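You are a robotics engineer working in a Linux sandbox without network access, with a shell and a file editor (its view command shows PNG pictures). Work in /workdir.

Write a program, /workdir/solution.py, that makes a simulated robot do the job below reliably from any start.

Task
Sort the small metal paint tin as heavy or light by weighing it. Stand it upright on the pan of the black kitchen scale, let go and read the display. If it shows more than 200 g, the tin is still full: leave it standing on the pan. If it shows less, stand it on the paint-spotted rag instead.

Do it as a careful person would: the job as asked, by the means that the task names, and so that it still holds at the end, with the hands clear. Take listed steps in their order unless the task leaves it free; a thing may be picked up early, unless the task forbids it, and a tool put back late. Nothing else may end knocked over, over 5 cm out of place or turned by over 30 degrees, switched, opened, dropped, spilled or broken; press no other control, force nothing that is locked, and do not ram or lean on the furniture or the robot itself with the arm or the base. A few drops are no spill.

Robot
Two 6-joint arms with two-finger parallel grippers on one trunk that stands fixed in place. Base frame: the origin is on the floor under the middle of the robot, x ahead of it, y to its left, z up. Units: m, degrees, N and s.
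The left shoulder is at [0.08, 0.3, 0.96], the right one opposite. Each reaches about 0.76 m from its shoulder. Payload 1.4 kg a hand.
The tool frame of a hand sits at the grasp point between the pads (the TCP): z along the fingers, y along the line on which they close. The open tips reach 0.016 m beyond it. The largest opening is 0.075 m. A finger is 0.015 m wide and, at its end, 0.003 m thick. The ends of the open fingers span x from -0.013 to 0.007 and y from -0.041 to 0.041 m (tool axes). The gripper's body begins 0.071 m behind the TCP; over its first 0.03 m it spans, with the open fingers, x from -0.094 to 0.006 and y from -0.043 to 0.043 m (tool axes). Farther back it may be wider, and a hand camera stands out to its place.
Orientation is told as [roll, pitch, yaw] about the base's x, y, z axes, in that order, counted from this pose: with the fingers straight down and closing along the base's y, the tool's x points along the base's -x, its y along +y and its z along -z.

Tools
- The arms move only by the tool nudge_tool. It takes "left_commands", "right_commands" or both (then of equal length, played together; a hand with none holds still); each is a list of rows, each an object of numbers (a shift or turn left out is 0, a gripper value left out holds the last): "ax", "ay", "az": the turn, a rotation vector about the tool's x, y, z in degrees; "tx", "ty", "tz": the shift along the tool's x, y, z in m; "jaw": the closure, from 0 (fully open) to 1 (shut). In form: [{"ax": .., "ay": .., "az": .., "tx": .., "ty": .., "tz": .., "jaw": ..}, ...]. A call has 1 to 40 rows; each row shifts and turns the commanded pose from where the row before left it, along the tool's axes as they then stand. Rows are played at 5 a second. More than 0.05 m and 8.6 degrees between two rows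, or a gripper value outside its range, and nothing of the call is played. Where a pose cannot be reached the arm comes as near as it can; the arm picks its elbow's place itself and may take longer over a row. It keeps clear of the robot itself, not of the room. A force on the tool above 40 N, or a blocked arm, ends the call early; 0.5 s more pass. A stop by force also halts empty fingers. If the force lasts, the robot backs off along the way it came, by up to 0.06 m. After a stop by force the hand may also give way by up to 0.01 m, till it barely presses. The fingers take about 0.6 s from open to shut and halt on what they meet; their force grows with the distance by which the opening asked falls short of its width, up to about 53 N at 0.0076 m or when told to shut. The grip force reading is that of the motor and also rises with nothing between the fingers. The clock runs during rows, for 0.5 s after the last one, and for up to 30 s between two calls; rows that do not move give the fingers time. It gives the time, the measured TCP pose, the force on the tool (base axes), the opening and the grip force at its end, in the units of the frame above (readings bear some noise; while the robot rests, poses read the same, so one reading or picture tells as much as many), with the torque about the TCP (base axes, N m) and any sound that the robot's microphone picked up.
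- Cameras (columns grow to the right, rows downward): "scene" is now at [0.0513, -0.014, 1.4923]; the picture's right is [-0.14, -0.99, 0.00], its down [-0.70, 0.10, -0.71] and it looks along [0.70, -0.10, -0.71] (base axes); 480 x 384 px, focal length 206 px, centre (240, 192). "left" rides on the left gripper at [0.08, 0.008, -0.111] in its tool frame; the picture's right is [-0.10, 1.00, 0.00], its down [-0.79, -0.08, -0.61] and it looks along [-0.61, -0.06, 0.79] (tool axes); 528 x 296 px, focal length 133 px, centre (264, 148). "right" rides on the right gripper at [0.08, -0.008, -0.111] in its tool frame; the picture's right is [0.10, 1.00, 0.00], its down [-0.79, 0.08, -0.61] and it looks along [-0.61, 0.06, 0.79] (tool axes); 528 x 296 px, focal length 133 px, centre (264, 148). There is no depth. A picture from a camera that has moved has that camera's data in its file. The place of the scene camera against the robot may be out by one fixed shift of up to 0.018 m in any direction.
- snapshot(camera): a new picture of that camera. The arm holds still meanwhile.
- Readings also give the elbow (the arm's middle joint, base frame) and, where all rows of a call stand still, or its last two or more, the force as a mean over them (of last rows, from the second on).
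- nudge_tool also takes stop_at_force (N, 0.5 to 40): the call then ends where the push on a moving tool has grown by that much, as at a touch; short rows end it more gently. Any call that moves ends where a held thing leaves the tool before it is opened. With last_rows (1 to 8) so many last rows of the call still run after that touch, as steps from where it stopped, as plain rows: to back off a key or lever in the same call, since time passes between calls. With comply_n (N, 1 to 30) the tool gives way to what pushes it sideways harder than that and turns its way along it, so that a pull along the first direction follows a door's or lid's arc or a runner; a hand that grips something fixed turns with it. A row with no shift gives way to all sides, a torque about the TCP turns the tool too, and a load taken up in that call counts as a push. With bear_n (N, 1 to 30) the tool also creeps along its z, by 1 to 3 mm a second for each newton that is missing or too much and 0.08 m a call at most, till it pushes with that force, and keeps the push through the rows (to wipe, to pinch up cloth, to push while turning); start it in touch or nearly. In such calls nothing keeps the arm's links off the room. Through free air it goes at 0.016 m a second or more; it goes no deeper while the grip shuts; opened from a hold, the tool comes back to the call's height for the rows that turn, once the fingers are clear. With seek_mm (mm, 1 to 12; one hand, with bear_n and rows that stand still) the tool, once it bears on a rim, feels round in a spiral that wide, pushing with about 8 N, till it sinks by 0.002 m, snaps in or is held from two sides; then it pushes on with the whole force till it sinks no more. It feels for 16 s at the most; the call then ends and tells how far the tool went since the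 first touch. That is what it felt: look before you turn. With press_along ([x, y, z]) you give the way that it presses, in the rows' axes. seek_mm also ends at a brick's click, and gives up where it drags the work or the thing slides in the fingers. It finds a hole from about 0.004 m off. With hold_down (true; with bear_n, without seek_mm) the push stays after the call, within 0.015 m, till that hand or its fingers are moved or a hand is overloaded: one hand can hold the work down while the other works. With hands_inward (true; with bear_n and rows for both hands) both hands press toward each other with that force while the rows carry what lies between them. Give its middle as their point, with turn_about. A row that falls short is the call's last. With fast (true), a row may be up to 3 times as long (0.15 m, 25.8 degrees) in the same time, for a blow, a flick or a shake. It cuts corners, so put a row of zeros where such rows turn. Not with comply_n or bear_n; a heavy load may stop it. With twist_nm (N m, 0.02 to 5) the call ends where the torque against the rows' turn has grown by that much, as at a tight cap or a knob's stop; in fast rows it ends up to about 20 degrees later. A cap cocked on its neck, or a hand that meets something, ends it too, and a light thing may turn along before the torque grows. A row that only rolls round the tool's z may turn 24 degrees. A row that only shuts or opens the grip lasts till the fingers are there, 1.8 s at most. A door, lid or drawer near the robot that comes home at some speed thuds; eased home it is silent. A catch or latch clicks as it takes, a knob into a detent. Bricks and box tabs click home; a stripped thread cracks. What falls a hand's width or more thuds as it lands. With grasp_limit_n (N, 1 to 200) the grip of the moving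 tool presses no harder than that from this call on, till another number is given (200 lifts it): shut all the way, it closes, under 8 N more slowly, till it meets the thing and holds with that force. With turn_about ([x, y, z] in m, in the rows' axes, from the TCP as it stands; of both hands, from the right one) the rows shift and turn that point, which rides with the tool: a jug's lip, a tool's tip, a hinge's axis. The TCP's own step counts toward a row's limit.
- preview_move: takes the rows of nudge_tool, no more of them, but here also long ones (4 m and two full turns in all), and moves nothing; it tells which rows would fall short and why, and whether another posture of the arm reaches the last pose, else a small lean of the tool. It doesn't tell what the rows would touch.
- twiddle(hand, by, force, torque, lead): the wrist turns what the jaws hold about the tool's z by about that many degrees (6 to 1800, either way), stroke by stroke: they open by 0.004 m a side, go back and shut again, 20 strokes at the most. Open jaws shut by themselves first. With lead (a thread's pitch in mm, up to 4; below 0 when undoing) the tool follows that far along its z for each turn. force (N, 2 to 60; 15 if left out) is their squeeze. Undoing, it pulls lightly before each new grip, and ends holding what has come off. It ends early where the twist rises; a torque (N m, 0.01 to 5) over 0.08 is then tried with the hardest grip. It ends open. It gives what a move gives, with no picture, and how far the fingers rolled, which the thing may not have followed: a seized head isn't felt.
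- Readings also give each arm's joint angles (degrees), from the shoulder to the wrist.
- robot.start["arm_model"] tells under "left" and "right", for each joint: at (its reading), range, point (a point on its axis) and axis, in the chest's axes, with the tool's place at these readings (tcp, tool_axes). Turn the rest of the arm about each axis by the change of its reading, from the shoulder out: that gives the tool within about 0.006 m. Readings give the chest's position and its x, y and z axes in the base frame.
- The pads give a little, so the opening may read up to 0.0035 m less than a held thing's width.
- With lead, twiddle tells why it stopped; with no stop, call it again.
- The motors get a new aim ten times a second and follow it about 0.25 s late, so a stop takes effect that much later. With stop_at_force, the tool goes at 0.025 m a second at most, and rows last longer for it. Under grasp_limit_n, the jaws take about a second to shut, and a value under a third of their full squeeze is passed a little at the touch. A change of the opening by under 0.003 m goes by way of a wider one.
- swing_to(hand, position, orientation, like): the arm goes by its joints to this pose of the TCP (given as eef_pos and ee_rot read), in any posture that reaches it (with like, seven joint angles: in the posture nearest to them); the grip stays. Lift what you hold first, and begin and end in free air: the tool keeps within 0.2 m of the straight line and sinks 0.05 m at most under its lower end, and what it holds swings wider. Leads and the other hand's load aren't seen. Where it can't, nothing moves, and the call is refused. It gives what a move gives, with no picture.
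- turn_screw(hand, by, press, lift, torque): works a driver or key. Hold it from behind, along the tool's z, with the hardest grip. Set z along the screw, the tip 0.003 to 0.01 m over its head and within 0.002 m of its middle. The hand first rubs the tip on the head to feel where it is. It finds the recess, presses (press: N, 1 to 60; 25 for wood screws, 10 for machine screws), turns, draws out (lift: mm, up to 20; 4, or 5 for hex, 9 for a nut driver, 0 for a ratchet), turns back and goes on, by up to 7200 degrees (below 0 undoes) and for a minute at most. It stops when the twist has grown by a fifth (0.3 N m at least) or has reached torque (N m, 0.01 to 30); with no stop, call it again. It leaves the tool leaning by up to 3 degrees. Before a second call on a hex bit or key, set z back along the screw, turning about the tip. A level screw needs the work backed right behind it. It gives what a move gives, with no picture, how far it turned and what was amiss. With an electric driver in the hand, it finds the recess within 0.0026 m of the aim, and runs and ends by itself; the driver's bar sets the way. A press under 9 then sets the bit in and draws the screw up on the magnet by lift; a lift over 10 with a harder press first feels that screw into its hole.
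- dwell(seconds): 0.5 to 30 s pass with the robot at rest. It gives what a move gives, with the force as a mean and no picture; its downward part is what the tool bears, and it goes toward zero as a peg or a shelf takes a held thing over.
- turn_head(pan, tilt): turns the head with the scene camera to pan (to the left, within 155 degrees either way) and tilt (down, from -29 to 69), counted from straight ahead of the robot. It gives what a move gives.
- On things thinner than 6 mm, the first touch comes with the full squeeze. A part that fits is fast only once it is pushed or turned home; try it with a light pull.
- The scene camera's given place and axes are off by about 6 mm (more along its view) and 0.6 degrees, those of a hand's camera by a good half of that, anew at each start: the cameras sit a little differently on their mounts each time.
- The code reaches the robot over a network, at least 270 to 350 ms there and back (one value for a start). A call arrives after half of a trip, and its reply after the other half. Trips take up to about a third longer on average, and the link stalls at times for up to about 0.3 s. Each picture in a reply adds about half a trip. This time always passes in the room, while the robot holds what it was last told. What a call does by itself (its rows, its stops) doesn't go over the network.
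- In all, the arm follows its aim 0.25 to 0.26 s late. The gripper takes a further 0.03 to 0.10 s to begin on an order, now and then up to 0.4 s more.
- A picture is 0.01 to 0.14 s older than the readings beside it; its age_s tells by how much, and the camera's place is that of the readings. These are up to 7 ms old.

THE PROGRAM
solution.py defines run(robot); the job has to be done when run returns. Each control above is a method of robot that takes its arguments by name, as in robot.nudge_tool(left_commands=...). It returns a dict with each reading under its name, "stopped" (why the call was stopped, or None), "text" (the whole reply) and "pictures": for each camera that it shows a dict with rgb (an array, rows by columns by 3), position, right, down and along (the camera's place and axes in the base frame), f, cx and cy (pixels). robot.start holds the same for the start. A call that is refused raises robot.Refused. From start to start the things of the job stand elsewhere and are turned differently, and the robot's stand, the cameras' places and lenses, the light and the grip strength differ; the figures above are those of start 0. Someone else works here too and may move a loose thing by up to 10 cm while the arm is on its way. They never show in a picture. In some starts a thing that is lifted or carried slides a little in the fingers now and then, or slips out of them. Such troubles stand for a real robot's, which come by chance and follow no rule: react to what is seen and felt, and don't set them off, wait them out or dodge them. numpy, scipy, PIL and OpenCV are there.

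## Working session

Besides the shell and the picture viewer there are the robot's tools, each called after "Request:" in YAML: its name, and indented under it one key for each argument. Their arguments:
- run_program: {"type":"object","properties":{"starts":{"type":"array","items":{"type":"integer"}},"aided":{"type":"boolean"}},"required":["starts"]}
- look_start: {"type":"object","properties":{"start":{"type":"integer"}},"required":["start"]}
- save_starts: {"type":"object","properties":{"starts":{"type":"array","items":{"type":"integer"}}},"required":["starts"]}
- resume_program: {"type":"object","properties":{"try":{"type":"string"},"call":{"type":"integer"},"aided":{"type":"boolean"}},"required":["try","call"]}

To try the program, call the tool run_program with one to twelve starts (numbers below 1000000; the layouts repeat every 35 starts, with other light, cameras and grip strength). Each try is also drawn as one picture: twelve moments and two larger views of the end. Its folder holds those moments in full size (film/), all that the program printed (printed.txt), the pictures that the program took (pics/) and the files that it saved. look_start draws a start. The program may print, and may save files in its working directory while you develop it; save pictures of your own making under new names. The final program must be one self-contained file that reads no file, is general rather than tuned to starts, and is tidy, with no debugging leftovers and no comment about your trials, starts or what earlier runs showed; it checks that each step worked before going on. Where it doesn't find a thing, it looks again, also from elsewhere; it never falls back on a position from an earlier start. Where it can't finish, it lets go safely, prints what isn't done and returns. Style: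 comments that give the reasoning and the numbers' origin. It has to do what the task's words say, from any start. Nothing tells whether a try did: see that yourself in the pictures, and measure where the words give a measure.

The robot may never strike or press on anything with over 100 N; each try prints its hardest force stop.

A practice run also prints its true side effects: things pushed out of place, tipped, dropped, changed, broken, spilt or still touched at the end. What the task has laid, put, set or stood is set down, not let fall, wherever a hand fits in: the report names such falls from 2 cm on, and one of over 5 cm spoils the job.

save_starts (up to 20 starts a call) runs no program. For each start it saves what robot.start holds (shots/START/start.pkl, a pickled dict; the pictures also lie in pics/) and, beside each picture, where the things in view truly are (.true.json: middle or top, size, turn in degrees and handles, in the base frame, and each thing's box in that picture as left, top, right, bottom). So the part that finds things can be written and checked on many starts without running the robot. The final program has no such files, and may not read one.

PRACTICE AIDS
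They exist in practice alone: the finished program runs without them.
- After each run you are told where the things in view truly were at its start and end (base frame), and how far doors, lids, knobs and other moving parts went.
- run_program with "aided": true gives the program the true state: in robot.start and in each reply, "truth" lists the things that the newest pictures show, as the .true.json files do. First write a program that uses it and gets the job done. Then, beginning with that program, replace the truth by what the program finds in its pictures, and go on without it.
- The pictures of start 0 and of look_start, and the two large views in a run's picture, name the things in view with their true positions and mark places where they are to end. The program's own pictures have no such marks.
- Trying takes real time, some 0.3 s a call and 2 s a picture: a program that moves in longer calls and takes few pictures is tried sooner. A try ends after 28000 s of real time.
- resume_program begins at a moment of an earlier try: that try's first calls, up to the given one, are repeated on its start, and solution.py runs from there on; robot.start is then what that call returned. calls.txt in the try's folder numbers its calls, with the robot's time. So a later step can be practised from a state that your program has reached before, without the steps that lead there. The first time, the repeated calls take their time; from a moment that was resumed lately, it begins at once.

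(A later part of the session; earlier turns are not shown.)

View /workdir/view/m0.png

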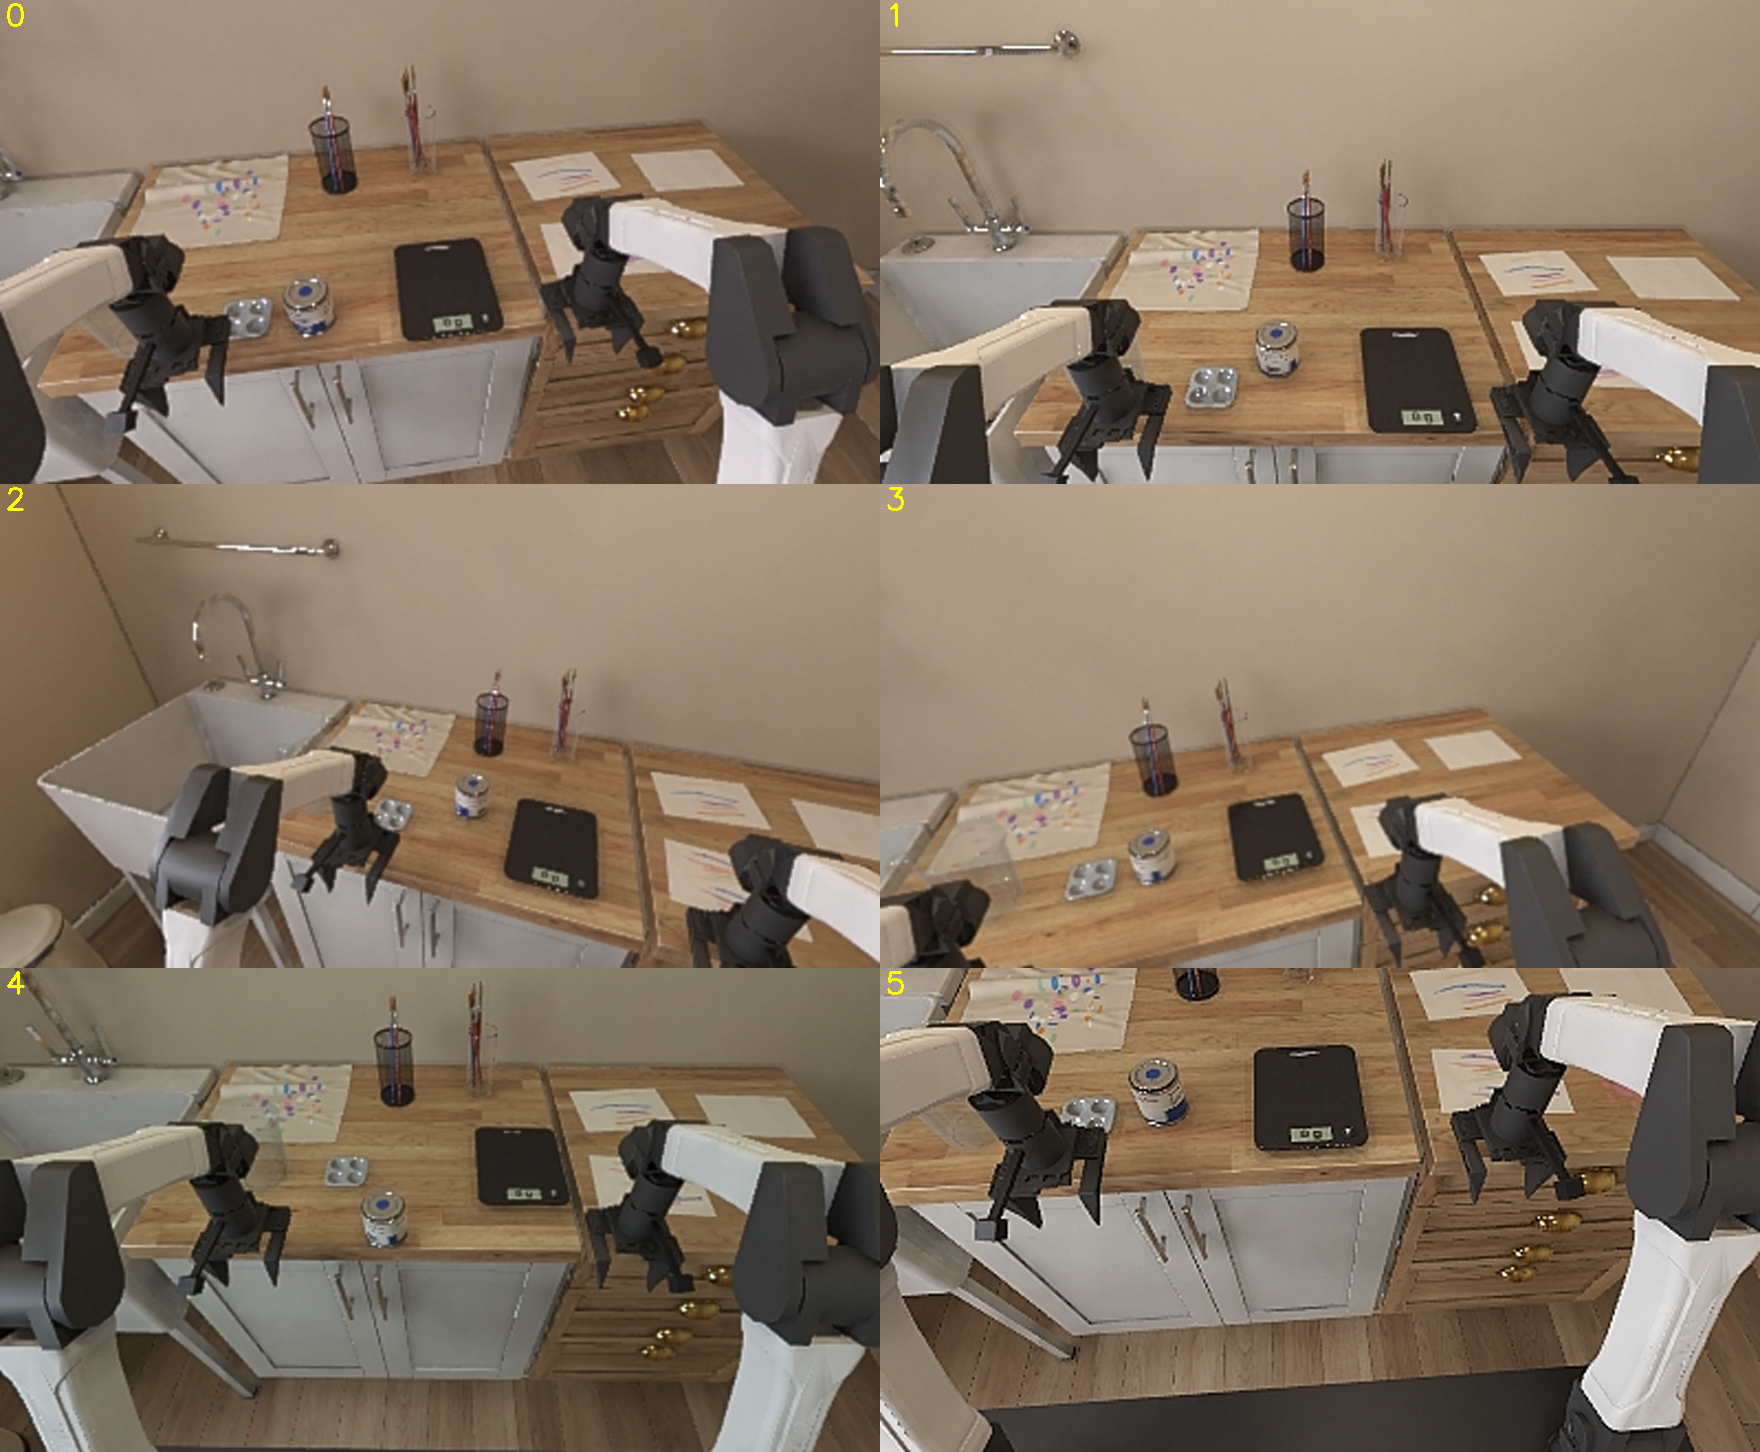

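View /workdir/view/m6.png

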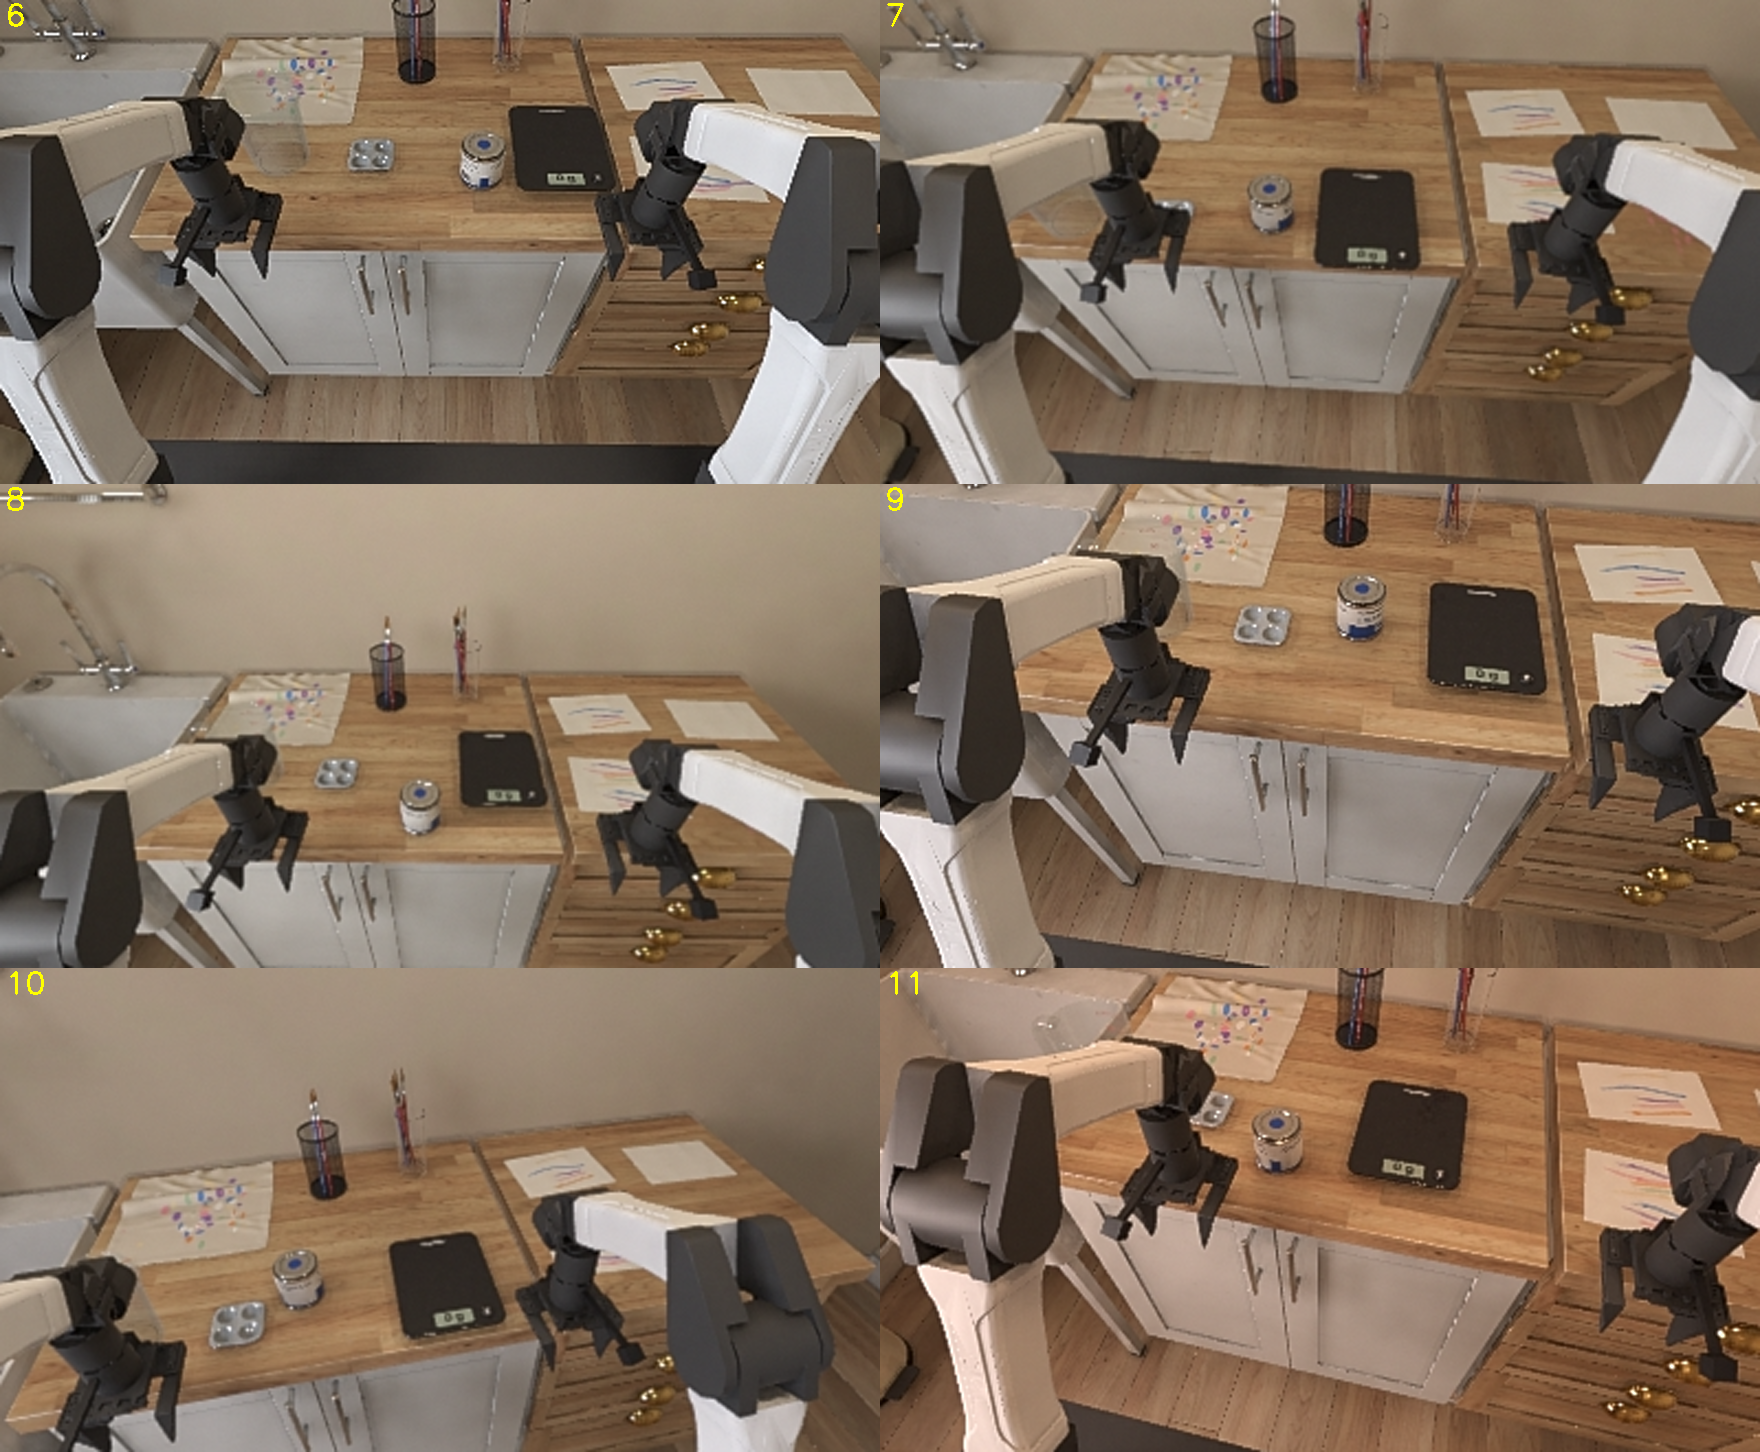

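View /workdir/view/m12.png

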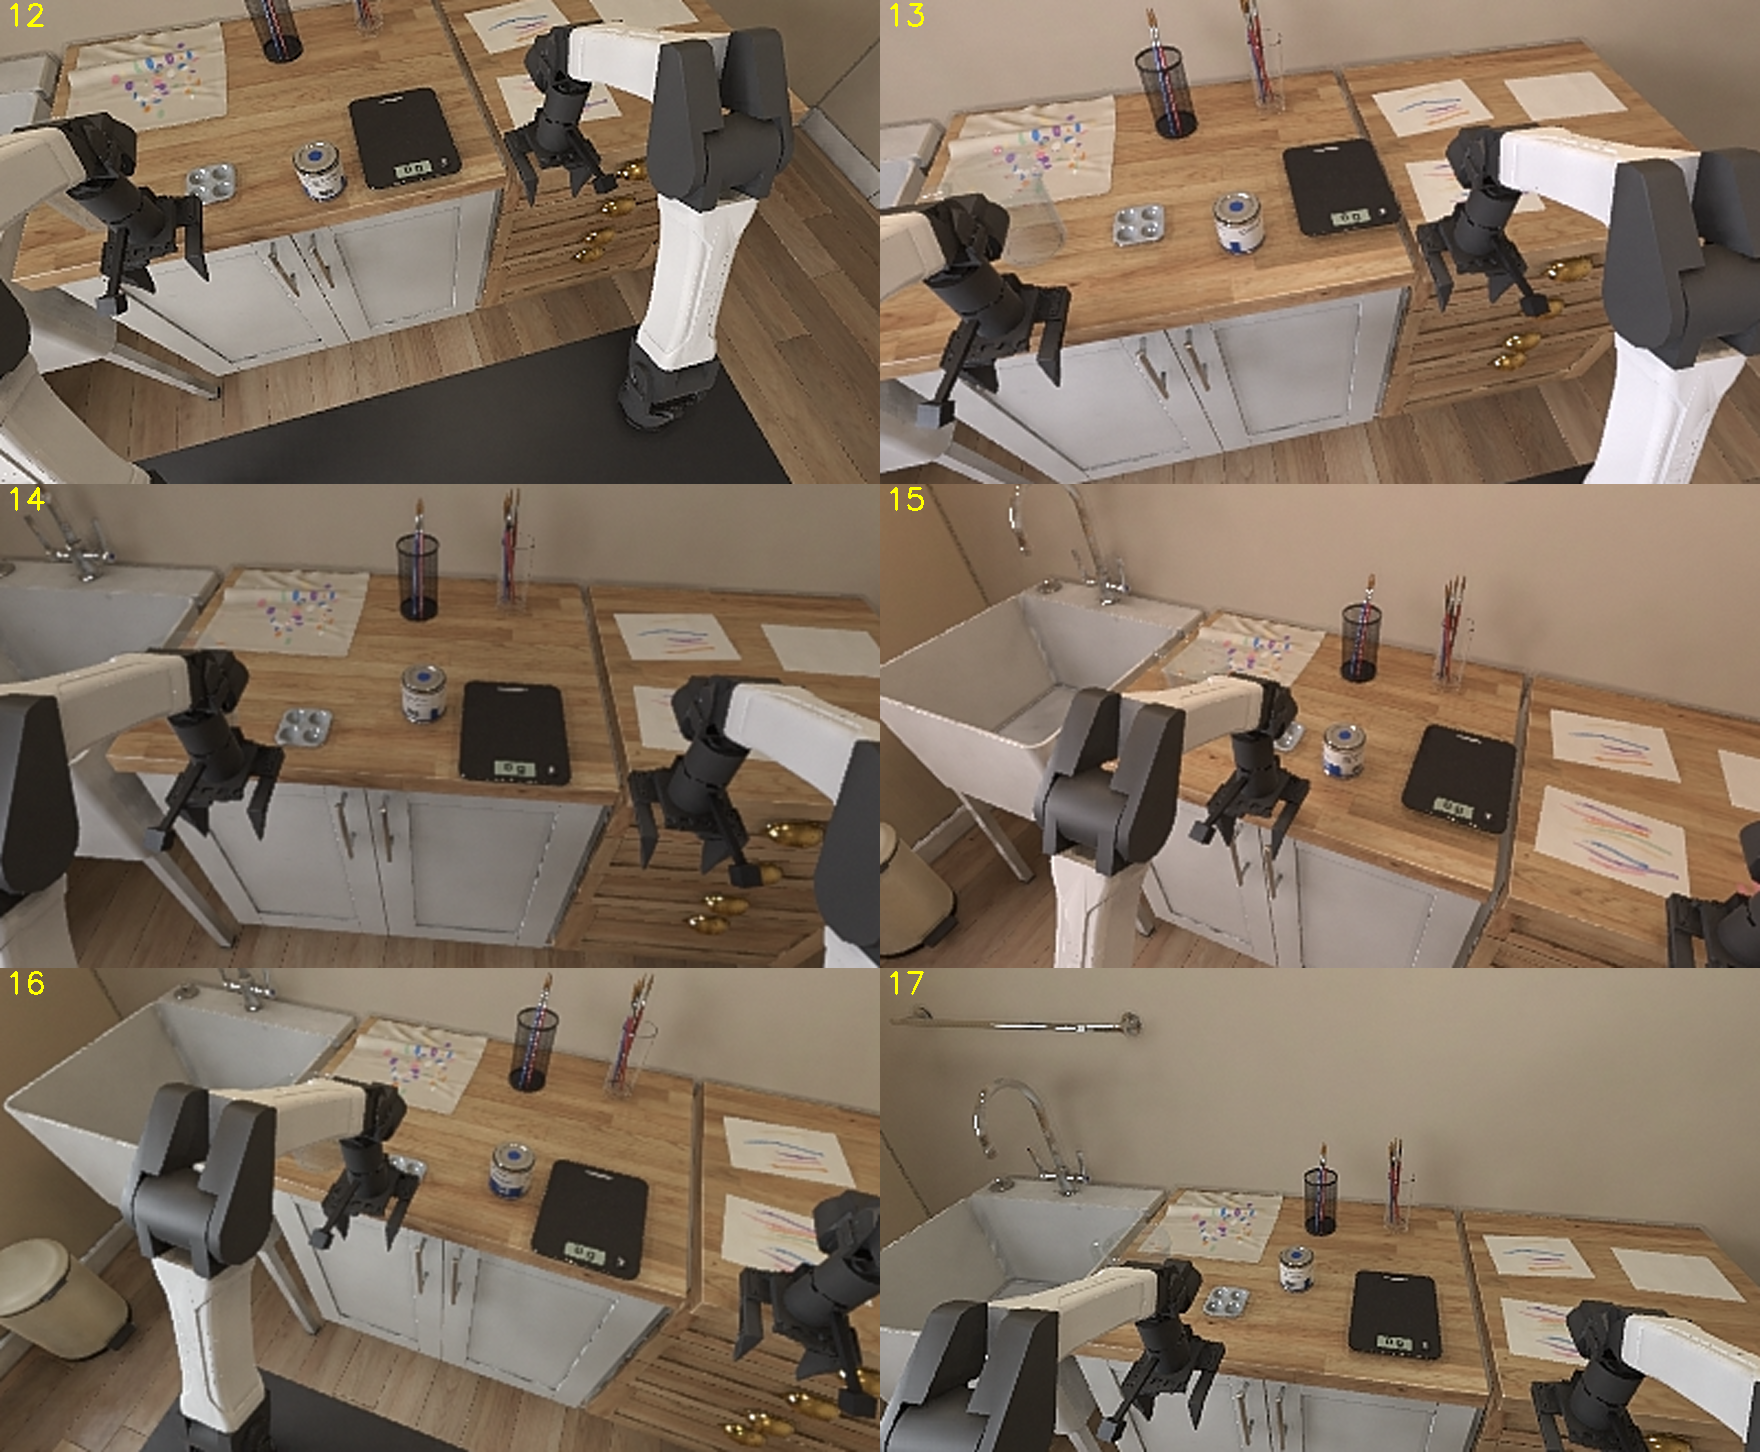

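Request:
look_start:
  start: 1

```text
clock: 0.0
left_eef_pos: [0.3989, 0.3008, 0.8858]
left_ee_rot: [-0.4, -0.5, 0.0]
left_wrist_force: [0.3, 0.6, -0.3]
left_wrist_torque: [0.01, 0.0, 0.0]
left_grip_width: 0.075
left_gripper_force: 0.0
left_joint angles: [-0.3, 26.7, 0.0, 93.1, 59.8, 89.6, -0.3]
left_elbow: [0.1977, 0.3026, 1.1962]
right_eef_pos: [0.3984, -0.2996, 0.8845]
right_ee_rot: [-0.3, -0.3, 0.4]
right_wrist_force: [-0.2, 0.4, 0.1]
right_wrist_torque: [-0.01, -0.04, 0.0]
right_grip_width: 0.075
right_gripper_force: 0.2
right_joint angles: [0.2, 26.8, 0.0, 93.2, 59.7, 90.3, -0.2]
right_elbow: [0.1989, -0.2965, 1.1989]
chest position: [0.0, -0.0002, 0.9601]
chest axes: [[1.0, 0.0, 0.0], [0.0, 1.0, 0.0], [0.0, 0.0, 1.0]]
head pan, tilt: [0.0, 35.4]
pictures: runs/003_start1/pics/000_scene.png, runs/003_start1/pics/000_right.png, runs/003_start1/pics/000_left.png
```

Request:
look_start:
  start: 3

```text
clock: 0.0
left_eef_pos: [0.3985, 0.299, 0.8848]
left_ee_rot: [0.2, -0.3, -0.6]
left_wrist_force: [-0.6, 0.3, -0.3]
left_wrist_torque: [-0.02, -0.04, 0.0]
left_grip_width: 0.0753
left_gripper_force: 0.0
left_joint angles: [0.3, 26.8, 0.0, 93.2, 59.7, 90.2, -0.3]
left_elbow: [0.1998, 0.3007, 1.194]
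right_eef_pos: [0.3974, -0.2995, 0.8842]
right_ee_rot: [-0.3, 0.0, 0.6]
right_wrist_force: [-0.1, -0.1, 0.4]
right_wrist_torque: [-0.02, 0.01, -0.01]
right_grip_width: 0.075
right_gripper_force: 0.0
right_joint angles: [0.3, 26.8, 0.0, 93.3, 59.8, 90.3, -0.3]
right_elbow: [0.1969, -0.2972, 1.1973]
chest position: [-0.0001, 0.0, 0.96]
chest axes: [[1.0, 0.0, 0.0], [0.0, 1.0, 0.0], [0.0, 0.0, 1.0]]
head pan, tilt: [-15.9, 30.5]
pictures: runs/004_start3/pics/000_scene.png, runs/004_start3/pics/000_right.png, runs/004_start3/pics/000_left.png
```

```bash
cd /workdir; python3 - <<'E'
import cv2,numpy as np
a=[cv2.resize(cv2.imread(f'runs/{r}/pics/000_scene.png'),None,fx=2,fy=2,interpolation=cv2.INTER_CUBIC) for r in ('003_start1','004_start3')]
cv2.imwrite('view/a.png',np.hstack(a))
E
cat > dev/topdown.py <<'E'
import pickle, numpy as np, cv2
def top(p,z=0.87,x0=0.40,x1=1.2,y0=-0.5,y1=0.8,res=0.002):
    xs=np.arange(x1,x0,-res); ys=np.arange(y1,y0,-res)
    X,Y=np.meshgrid(xs,ys,indexing='ij')
    d=np.stack([X,Y,np.full_like(X,z)],-1)-p['position']
    w=d@p['along']; u=p['cx']+p['f']*(d@p['right'])/w; v=p['cy']+p['f']*(d@p['down'])/w
    return cv2.remap(p['rgb'],(u-.5).astype('f4'),(v-.5).astype('f4'),cv2.INTER_CUBIC)
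if __name__=='__main__':
    ims=[]
    for s in (0,1,3,6,9,11,15,17,20):
        d=pickle.load(open(f'/workdir/shots/{s}/start.pkl','rb'))
        im=top(d['pictures']['scene'])[:,:,::-1].copy()
        for x in np.arange(0.5,1.2,0.1):
            r=int((1.2-x)/0.002); cv2.line(im,(0,r),(12,r),(0,255,0),1); cv2.putText(im,f'{x:.1f}',(12,r+4),0,0.4,(0,255,0),1)
        for y in np.arange(-0.4,0.8,0.1):
            c=int((0.8-y)/0.002); cv2.line(im,(c,0),(c,12),(0,255,0),1); cv2.putText(im,f'{y:.1f}',(c-10,24),0,0.4,(0,255,0),1)
        cv2.putText(im,str(s),(600,55),0,1,(0,255,255),2)
        ims.append(im)
    cv2.imwrite('/workdir/view/b.png',np.vstack([np.hstack(ims[i:i+3]) for i in (0,3,6)]))
E
python3 dev/topdown.py
```

```text
(no output)
```

View /workdir/view/a.png

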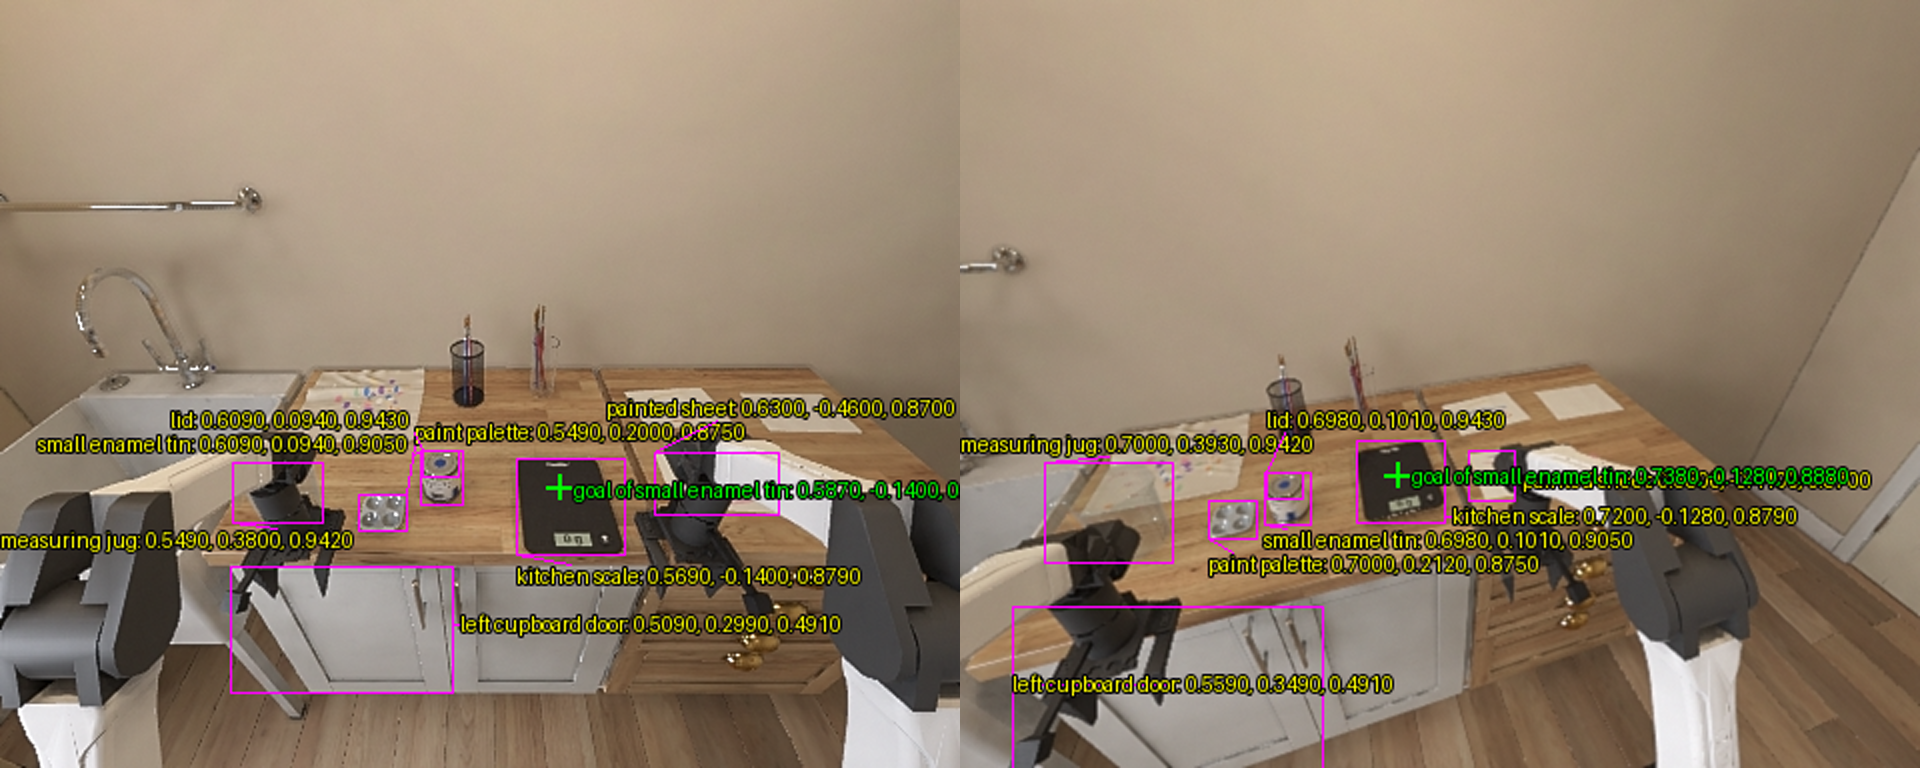

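View /workdir/view/b.png

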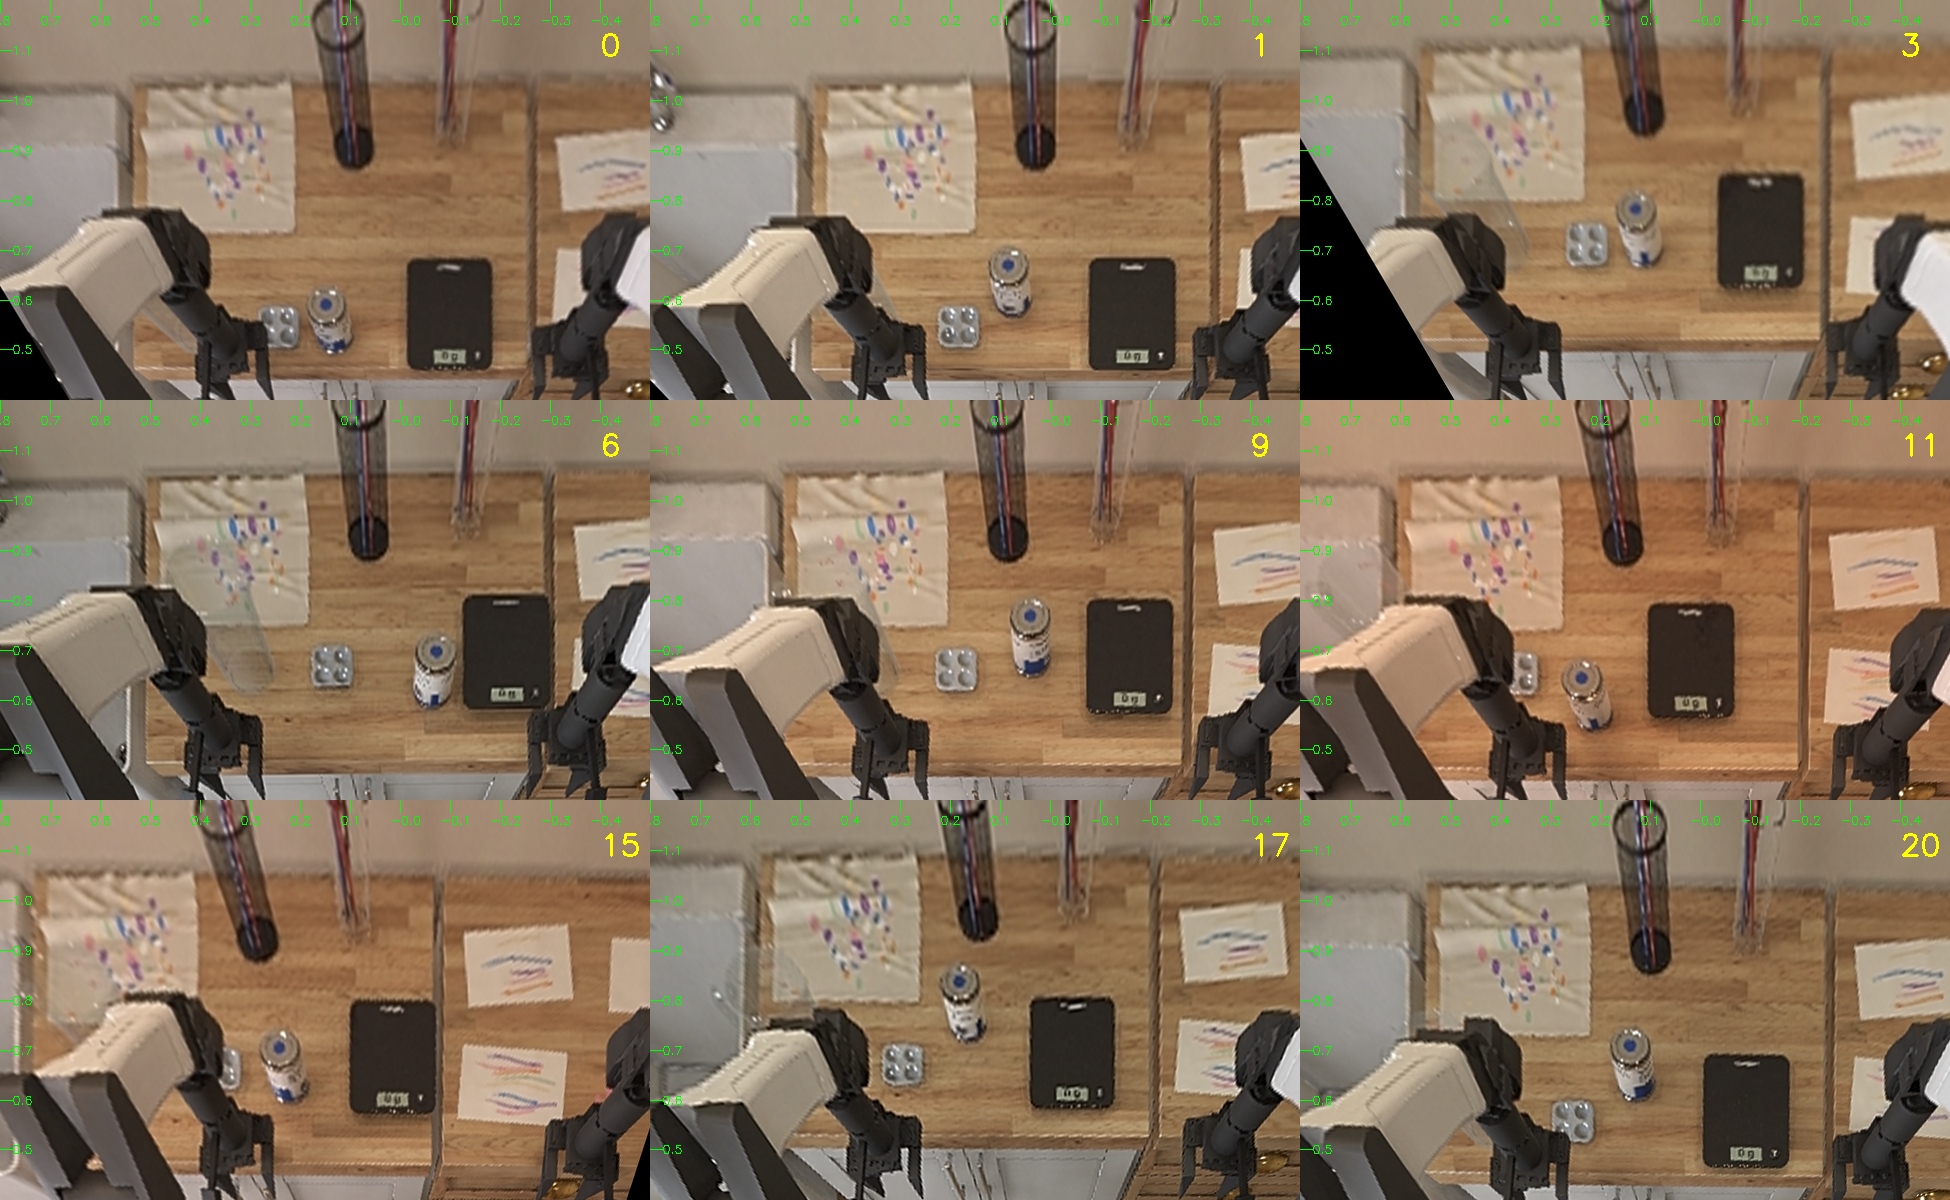

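```bash
cd /workdir; cat > dev/base.py <<'E'
import numpy as np, cv2, pickle
from scipy.spatial.transform import Rotation as Rot
R0=np.diag([-1.,1.,-1.])
def rot_of(rpy): return Rot.from_euler('xyz',rpy,degrees=True).as_matrix()@R0
LOG=[]
def log(tag,r):
    LOG.append((tag,r))
def dump():
    pickle.dump(LOG,open('log.pkl','wb'))
class Arm:
    def __init__(s,robot,side):
        s.robot=robot; s.side=side; s.r=robot.start
        s.p,s.R=s.pose(); s.axis=np.array([0.06,0.3 if side=='left' else -0.3])
    def pose(s): return np.array(s.r[s.side+'_eef_pos']),rot_of(s.r[s.side+'_ee_rot'])
    def rows(s,p,R,step,turn=7.5):
        rv=Rot.from_matrix(s.R.T@R).as_rotvec()
        n=int(max(1,np.ceil(np.linalg.norm(p-s.p)/step),np.ceil(np.degrees(np.linalg.norm(rv))/turn)))
        out=[]; dp=(p-s.p)/n
        for i in range(n):
            t=s.R.T@dp; a=np.degrees(rv/n)
            out.append(dict(tx=float(t[0]),ty=float(t[1]),tz=float(t[2]),ax=float(a[0]),ay=float(a[1]),az=float(a[2])))
            s.R=s.R@Rot.from_rotvec(rv/n).as_matrix()
        s.p=np.array(p,float); s.R=R
        return out
    def go(s,p,R=None,step=0.03,tag='',**kw):
        rows=s.rows(np.array(p,float),s.R if R is None else R,step)
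        return s.play(rows,tag,**kw)
    def play(s,rows,tag='',**kw):
        s.r=s.robot.nudge_tool(**{s.side+'_commands':rows},**kw)
        p,R=s.pose()
        print(tag,'t',s.r['clock'],'cmd',s.p.round(4),'err mm',((p-s.p)*1000).round(1),'rot',np.degrees(Rot.from_matrix(s.R.T@R).as_rotvec()).round(1),'F',s.r[s.side+'_wrist_force'],'w',s.r[s.side+'_grip_width'],s.r[s.side+'_gripper_force'],s.r['stopped'],list(s.r.get('pictures',{})))
        log(tag,s.r)
        return s.r
    def snap(s,cam=None,tag='snap'):
        r=s.robot.snapshot(camera=cam or s.side); log(tag,r); return r
    def facing(s,xy,tilt):
        d=np.array(xy[:2])-s.axis
        return rot_of([0,-tilt,np.degrees(np.arctan2(d[1],d[0]))])
def truth(r,name):
    t=r['truth']
    if isinstance(t,dict): t=t['things']
    return [x for x in t if x['name']==name][0]
E
cat > dev/e1.py <<'E'
def run(robot):
    print(type(robot.start['truth']), str(robot.start['truth'])[:300])
    tin=np.array(truth(robot.start,'small enamel tin')['centre'])
    pan=np.array(truth(robot.start,'kitchen scale pan')['top'])
    log('start',robot.start)
    a=Arm(robot,'left')
    r=a.go([0.37,0.3,1.05],tag='up'); print(r['text'])
    R=a.facing(tin,50); d=np.append(tin[:2]-a.axis,0); d/=np.linalg.norm(d)
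    g=np.array([tin[0],tin[1],0.915])
    a.go(g-0.10*d+[0,0,0.12],R,tag='above'); r=a.snap(); print(r['text'])
    a.go(g-0.10*d+[0,0,0.01],R,tag='pre'); a.snap()
    a.go(a.p,R,tag='still'); a.snap()
    a.go(g-0.07*d+[0,0,0.01],R,tag='pre2'); a.snap()
    for k in range(3):
        a.go(a.p+0.002*R[:,1],R,tag='side')
    for k in range(3):
        a.go(a.p-0.002*R[:,1],R,tag='side back')
    a.go(g-0.04*d+[0,0,0.01],R,tag='pre3'); a.snap(); a.snap('scene')
    a.go(g-0.10*d+[0,0,0.01],R,tag='back')
    a.go(g-0.10*d+[0,0,0.12],R,tag='up')
    R=a.facing(pan,45)
    a.go(pan+[-0.03,0.02,0.13],R,tag='scale'); a.snap()
    a.go(pan+[-0.03,0.02,0.07],R,tag='scale'); a.snap()
    b=Arm(robot,'right')
    b.go([0.37,-0.3,1.05],tag='up')
    a.go([0.4,0.2,1.1],tag='away')
    b.go(pan+[-0.03,-0.02,0.13],b.facing(pan,30),tag='scale'); b.snap()
    b.go(pan+[-0.03,-0.02,0.07],b.facing(pan,30),tag='scale'); b.snap()
    dump()
E
cat dev/base.py dev/e1.py > solution.py
```

```text
(no output)
```

Request:
run_program:
  starts: [0]
  aided: true

```text
start 0: the program ran to its end; ended at 38 s after 30 calls; force stops 0; side effects: none; picture: runs/005_start0/film.png
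truly, at the start (base frame, m): small enamel tin middle [0.535, 0.139, 0.905], turned -119.0 degrees; kitchen scale pan top [0.584, -0.09, 0.888], turned -90.0 degrees; paint palette middle [0.546, 0.25, 0.875], turned 0.0 degrees; kitchen scale tare button middle [0.48, -0.145, 0.889], slid to -0.0 (shut 0.0, open 0.002); measuring jug middle [0.546, 0.43, 0.942], turned 90.0 degrees; lid middle [0.535, 0.139, 0.943], turned -119.0 degrees; painted sheet middle [0.63, -0.41, 0.87], its own corners [[0.696, -0.52, 0.87], [0.711, -0.31, 0.871], [0.564, -0.3, 0.87], [0.549, -0.51, 0.87]], 100% lying open; kitchen scale middle [0.566, -0.09, 0.879], turned -90.0 degrees; left cupboard door middle [0.509, 0.349, 0.491], turned to 0.0 degrees (shut 0.0, open 108.0); top drawer middle [0.694, -0.57, 0.744], slid to 0.0 (shut 0.0, open 0.445)
truly, at the end (base frame, m): small enamel tin middle [0.535, 0.139, 0.905], turned -119.0 degrees; kitchen scale pan top [0.584, -0.09, 0.888], turned -90.0 degrees; kitchen scale middle [0.566, -0.09, 0.879], turned -90.0 degrees; kitchen scale tare button middle [0.48, -0.145, 0.889], slid to -0.0 (shut 0.0, open 0.002); lid middle [0.535, 0.139, 0.943], turned -119.0 degrees; paint palette middle [0.546, 0.25, 0.875], turned 0.0 degrees; measuring jug middle [0.546, 0.43, 0.942], turned 90.0 degrees; painted sheet middle [0.63, -0.41, 0.87], its own corners [[0.696, -0.52, 0.87], [0.711, -0.31, 0.871], [0.564, -0.3, 0.87], [0.549, -0.51, 0.87]], 100% lying open; art brush middle [0.925, -0.077, 0.994], turned 95.0 degrees; jar of brushes middle [0.939, -0.092, 0.945], turned 0.0 degrees; brush pot middle [0.91, 0.1, 0.945], turned 0.0 degrees; art brush middle [0.958, -0.085, 0.996], turned 18.0 degrees; art brush middle [0.922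, 0.095, 0.978], turned 3.0 degrees; art brush middle [0.922, 0.105, 0.978], turned -2.0 degrees; right cupboard door middle [0.509, -0.049, 0.491], turned to 0.0 degrees (shut 0.0, open 108.0); painted sheet middle [0.87, -0.42, 0.87], its own corners [[0.953, -0.518, 0.87], [0.935, -0.309, 0.87], [0.787, -0.322, 0.87], [0.805, -0.531, 0.87]], 100% lying open
truly, parts that move: kitchen scale tare button slides from 0 (shut) to 2 (open) mm: -0 at the start, -0 to -0 on the way, -0 at the end; left cupboard door turns from 0 (shut) to 108 (open) degrees: 0 at the start, 0 to 0 on the way, 0 at the end; top drawer slides from 0 (shut) to 445 (open) mm: 0 at the start, 0 to 0 on the way, 0 at the end; right cupboard door turns from 0 (shut) to 108 (open) degrees: 0 at the start, 0 to 0 on the way, 0 at the end
 [0.0, 1.0, 0.0], [0.0, 0.0, 1.0]]
head pan, tilt: [-8.2, 44.9]
above t 4.3 cmd [0.4403 0.1711 1.035 ] err mm [  5.2   2.  -29.4] rot [ 0.   0.5 -0.4] F [6.5, -1.5, 1.7] w 0.0751 0.0 None []
taken
pre t 6.5 cmd [0.4403 0.1711 0.925 ] err mm [  6.3   0.8 -24.3] rot [ 0.1 -0.7 -0.3] F [0.5, 0.4, 2.9] w 0.0751 0.2 None []
still t 8.0 cmd [0.4403 0.1711 0.925 ] err mm [  6.2   0.8 -24.4] rot [ 0.1 -0.6 -0.3] F [0.4, 0.5, 1.7] w 0.0751 0.1 None []
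pre2 t 9.8 cmd [0.4687 0.1615 0.925 ] err mm [-15.3   9.2 -30.1] rot [-0.6  3.7 -0.8] F [-17.2, 5.3, 10.3] w 0.0746 0.1 None []
side t 11.3 cmd [0.4693 0.1634 0.925 ] err mm [-15.5   9.  -30.1] rot [-0.8  3.7 -0.9] F [-15.5, 3.7, 10.6] w 0.0746 0.1 None []
side t 12.3 cmd [0.47   0.1653 0.925 ] err mm [-16.    7.4 -30.2] rot [-0.8  3.9 -0.9] F [-16.5, 2.9, 10.8] w 0.0746 0.1 None []
side t 13.4 cmd [0.4706 0.1672 0.925 ] err mm [-16.5   6.1 -30.1] rot [-0.7  3.9 -0.9] F [-16.6, 1.0, 10.3] w 0.0745 0.1 None []
side back t 14.4 cmd [0.47   0.1653 0.925 ] err mm [-16.    7.7 -30. ] rot [-0.7  4.  -0.9] F [-13.9, 2.8, 10.0] w 0.0745 0.0 None []
side back t 15.4 cmd [0.4693 0.1634 0.925 ] err mm [-15.6   8.9 -29.9] rot [-0.7  4.  -0.9] F [-14.7, 4.6, 10.7] w 0.0746 0.0 None []
side back t 16.5 cmd [0.4687 0.1615 0.925 ] err mm [-15.1   9.4 -29.8] rot [-0.8  4.  -0.8] F [-13.3, 3.3, 10.2] w 0.0746 0.1 None []
pre3 t 17.7 cmd [0.4971 0.1518 0.925 ] err mm [-38.9  19.2 -31.7] rot [-2.1  9.5 -1.5] F [-25.7, 5.8, 18.7] w 0.0745 0.2 None []
back t 20.2 cmd [0.4403 0.1711 0.925 ] err mm [  2.4   1.6 -34.9] rot [-0.5  1.2 -0.5] F [6.0, -3.7, -0.9] w 0.0751 0.1 None []
up t 21.8 cmd [0.4403 0.1711 1.035 ] err mm [  4.2   0.7 -35.2] rot [-0.1  0.4 -0.3] F [-0.6, -0.6, -3.7] w 0.0751 0.0 None []
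scale t 24.5 cmd [ 0.554 -0.07   1.018] err mm [  9.2   0.9 -18. ] rot [-0.2 -2.2 -0.4] F [3.3, -2.2, 1.0] w 0.0751 0.0 None []
scale t 26.5 cmd [ 0.554 -0.07   0.958] err mm [  5.8   2.5 -33.3] rot [-0.3  0.3 -0.4] F [11.6, -8.8, 2.0] w 0.0751 0.0 None []
up t 29.0 cmd [ 0.37 -0.3   1.05] err mm [  4.    0.2 -34.5] rot [-0.   0.6  0.1] F [2.5, 1.4, -0.3] w 0.075 0.0 None []
away t 32.2 cmd [0.4 0.2 1.1] err mm [  7.4   0.1 -29.9] rot [-0.4 -0.2 -0.3] F [1.6, -1.1, 0.8] w 0.0751 0.2 None []
scale t 35.1 cmd [ 0.554 -0.11   1.018] err mm [  2.8  -1.9 -26.1] rot [ 0.  -0.3  0.6] F [-12.3, -4.2, -6.0] w 0.075 0.1 None []
scale t 37.0 cmd [ 0.554 -0.11   0.958] err mm [  5.2   0.1 -36.5] rot [-0.   0.7  0.5] F [9.4, 2.9, 2.1] w 0.075 0.0 None []
```

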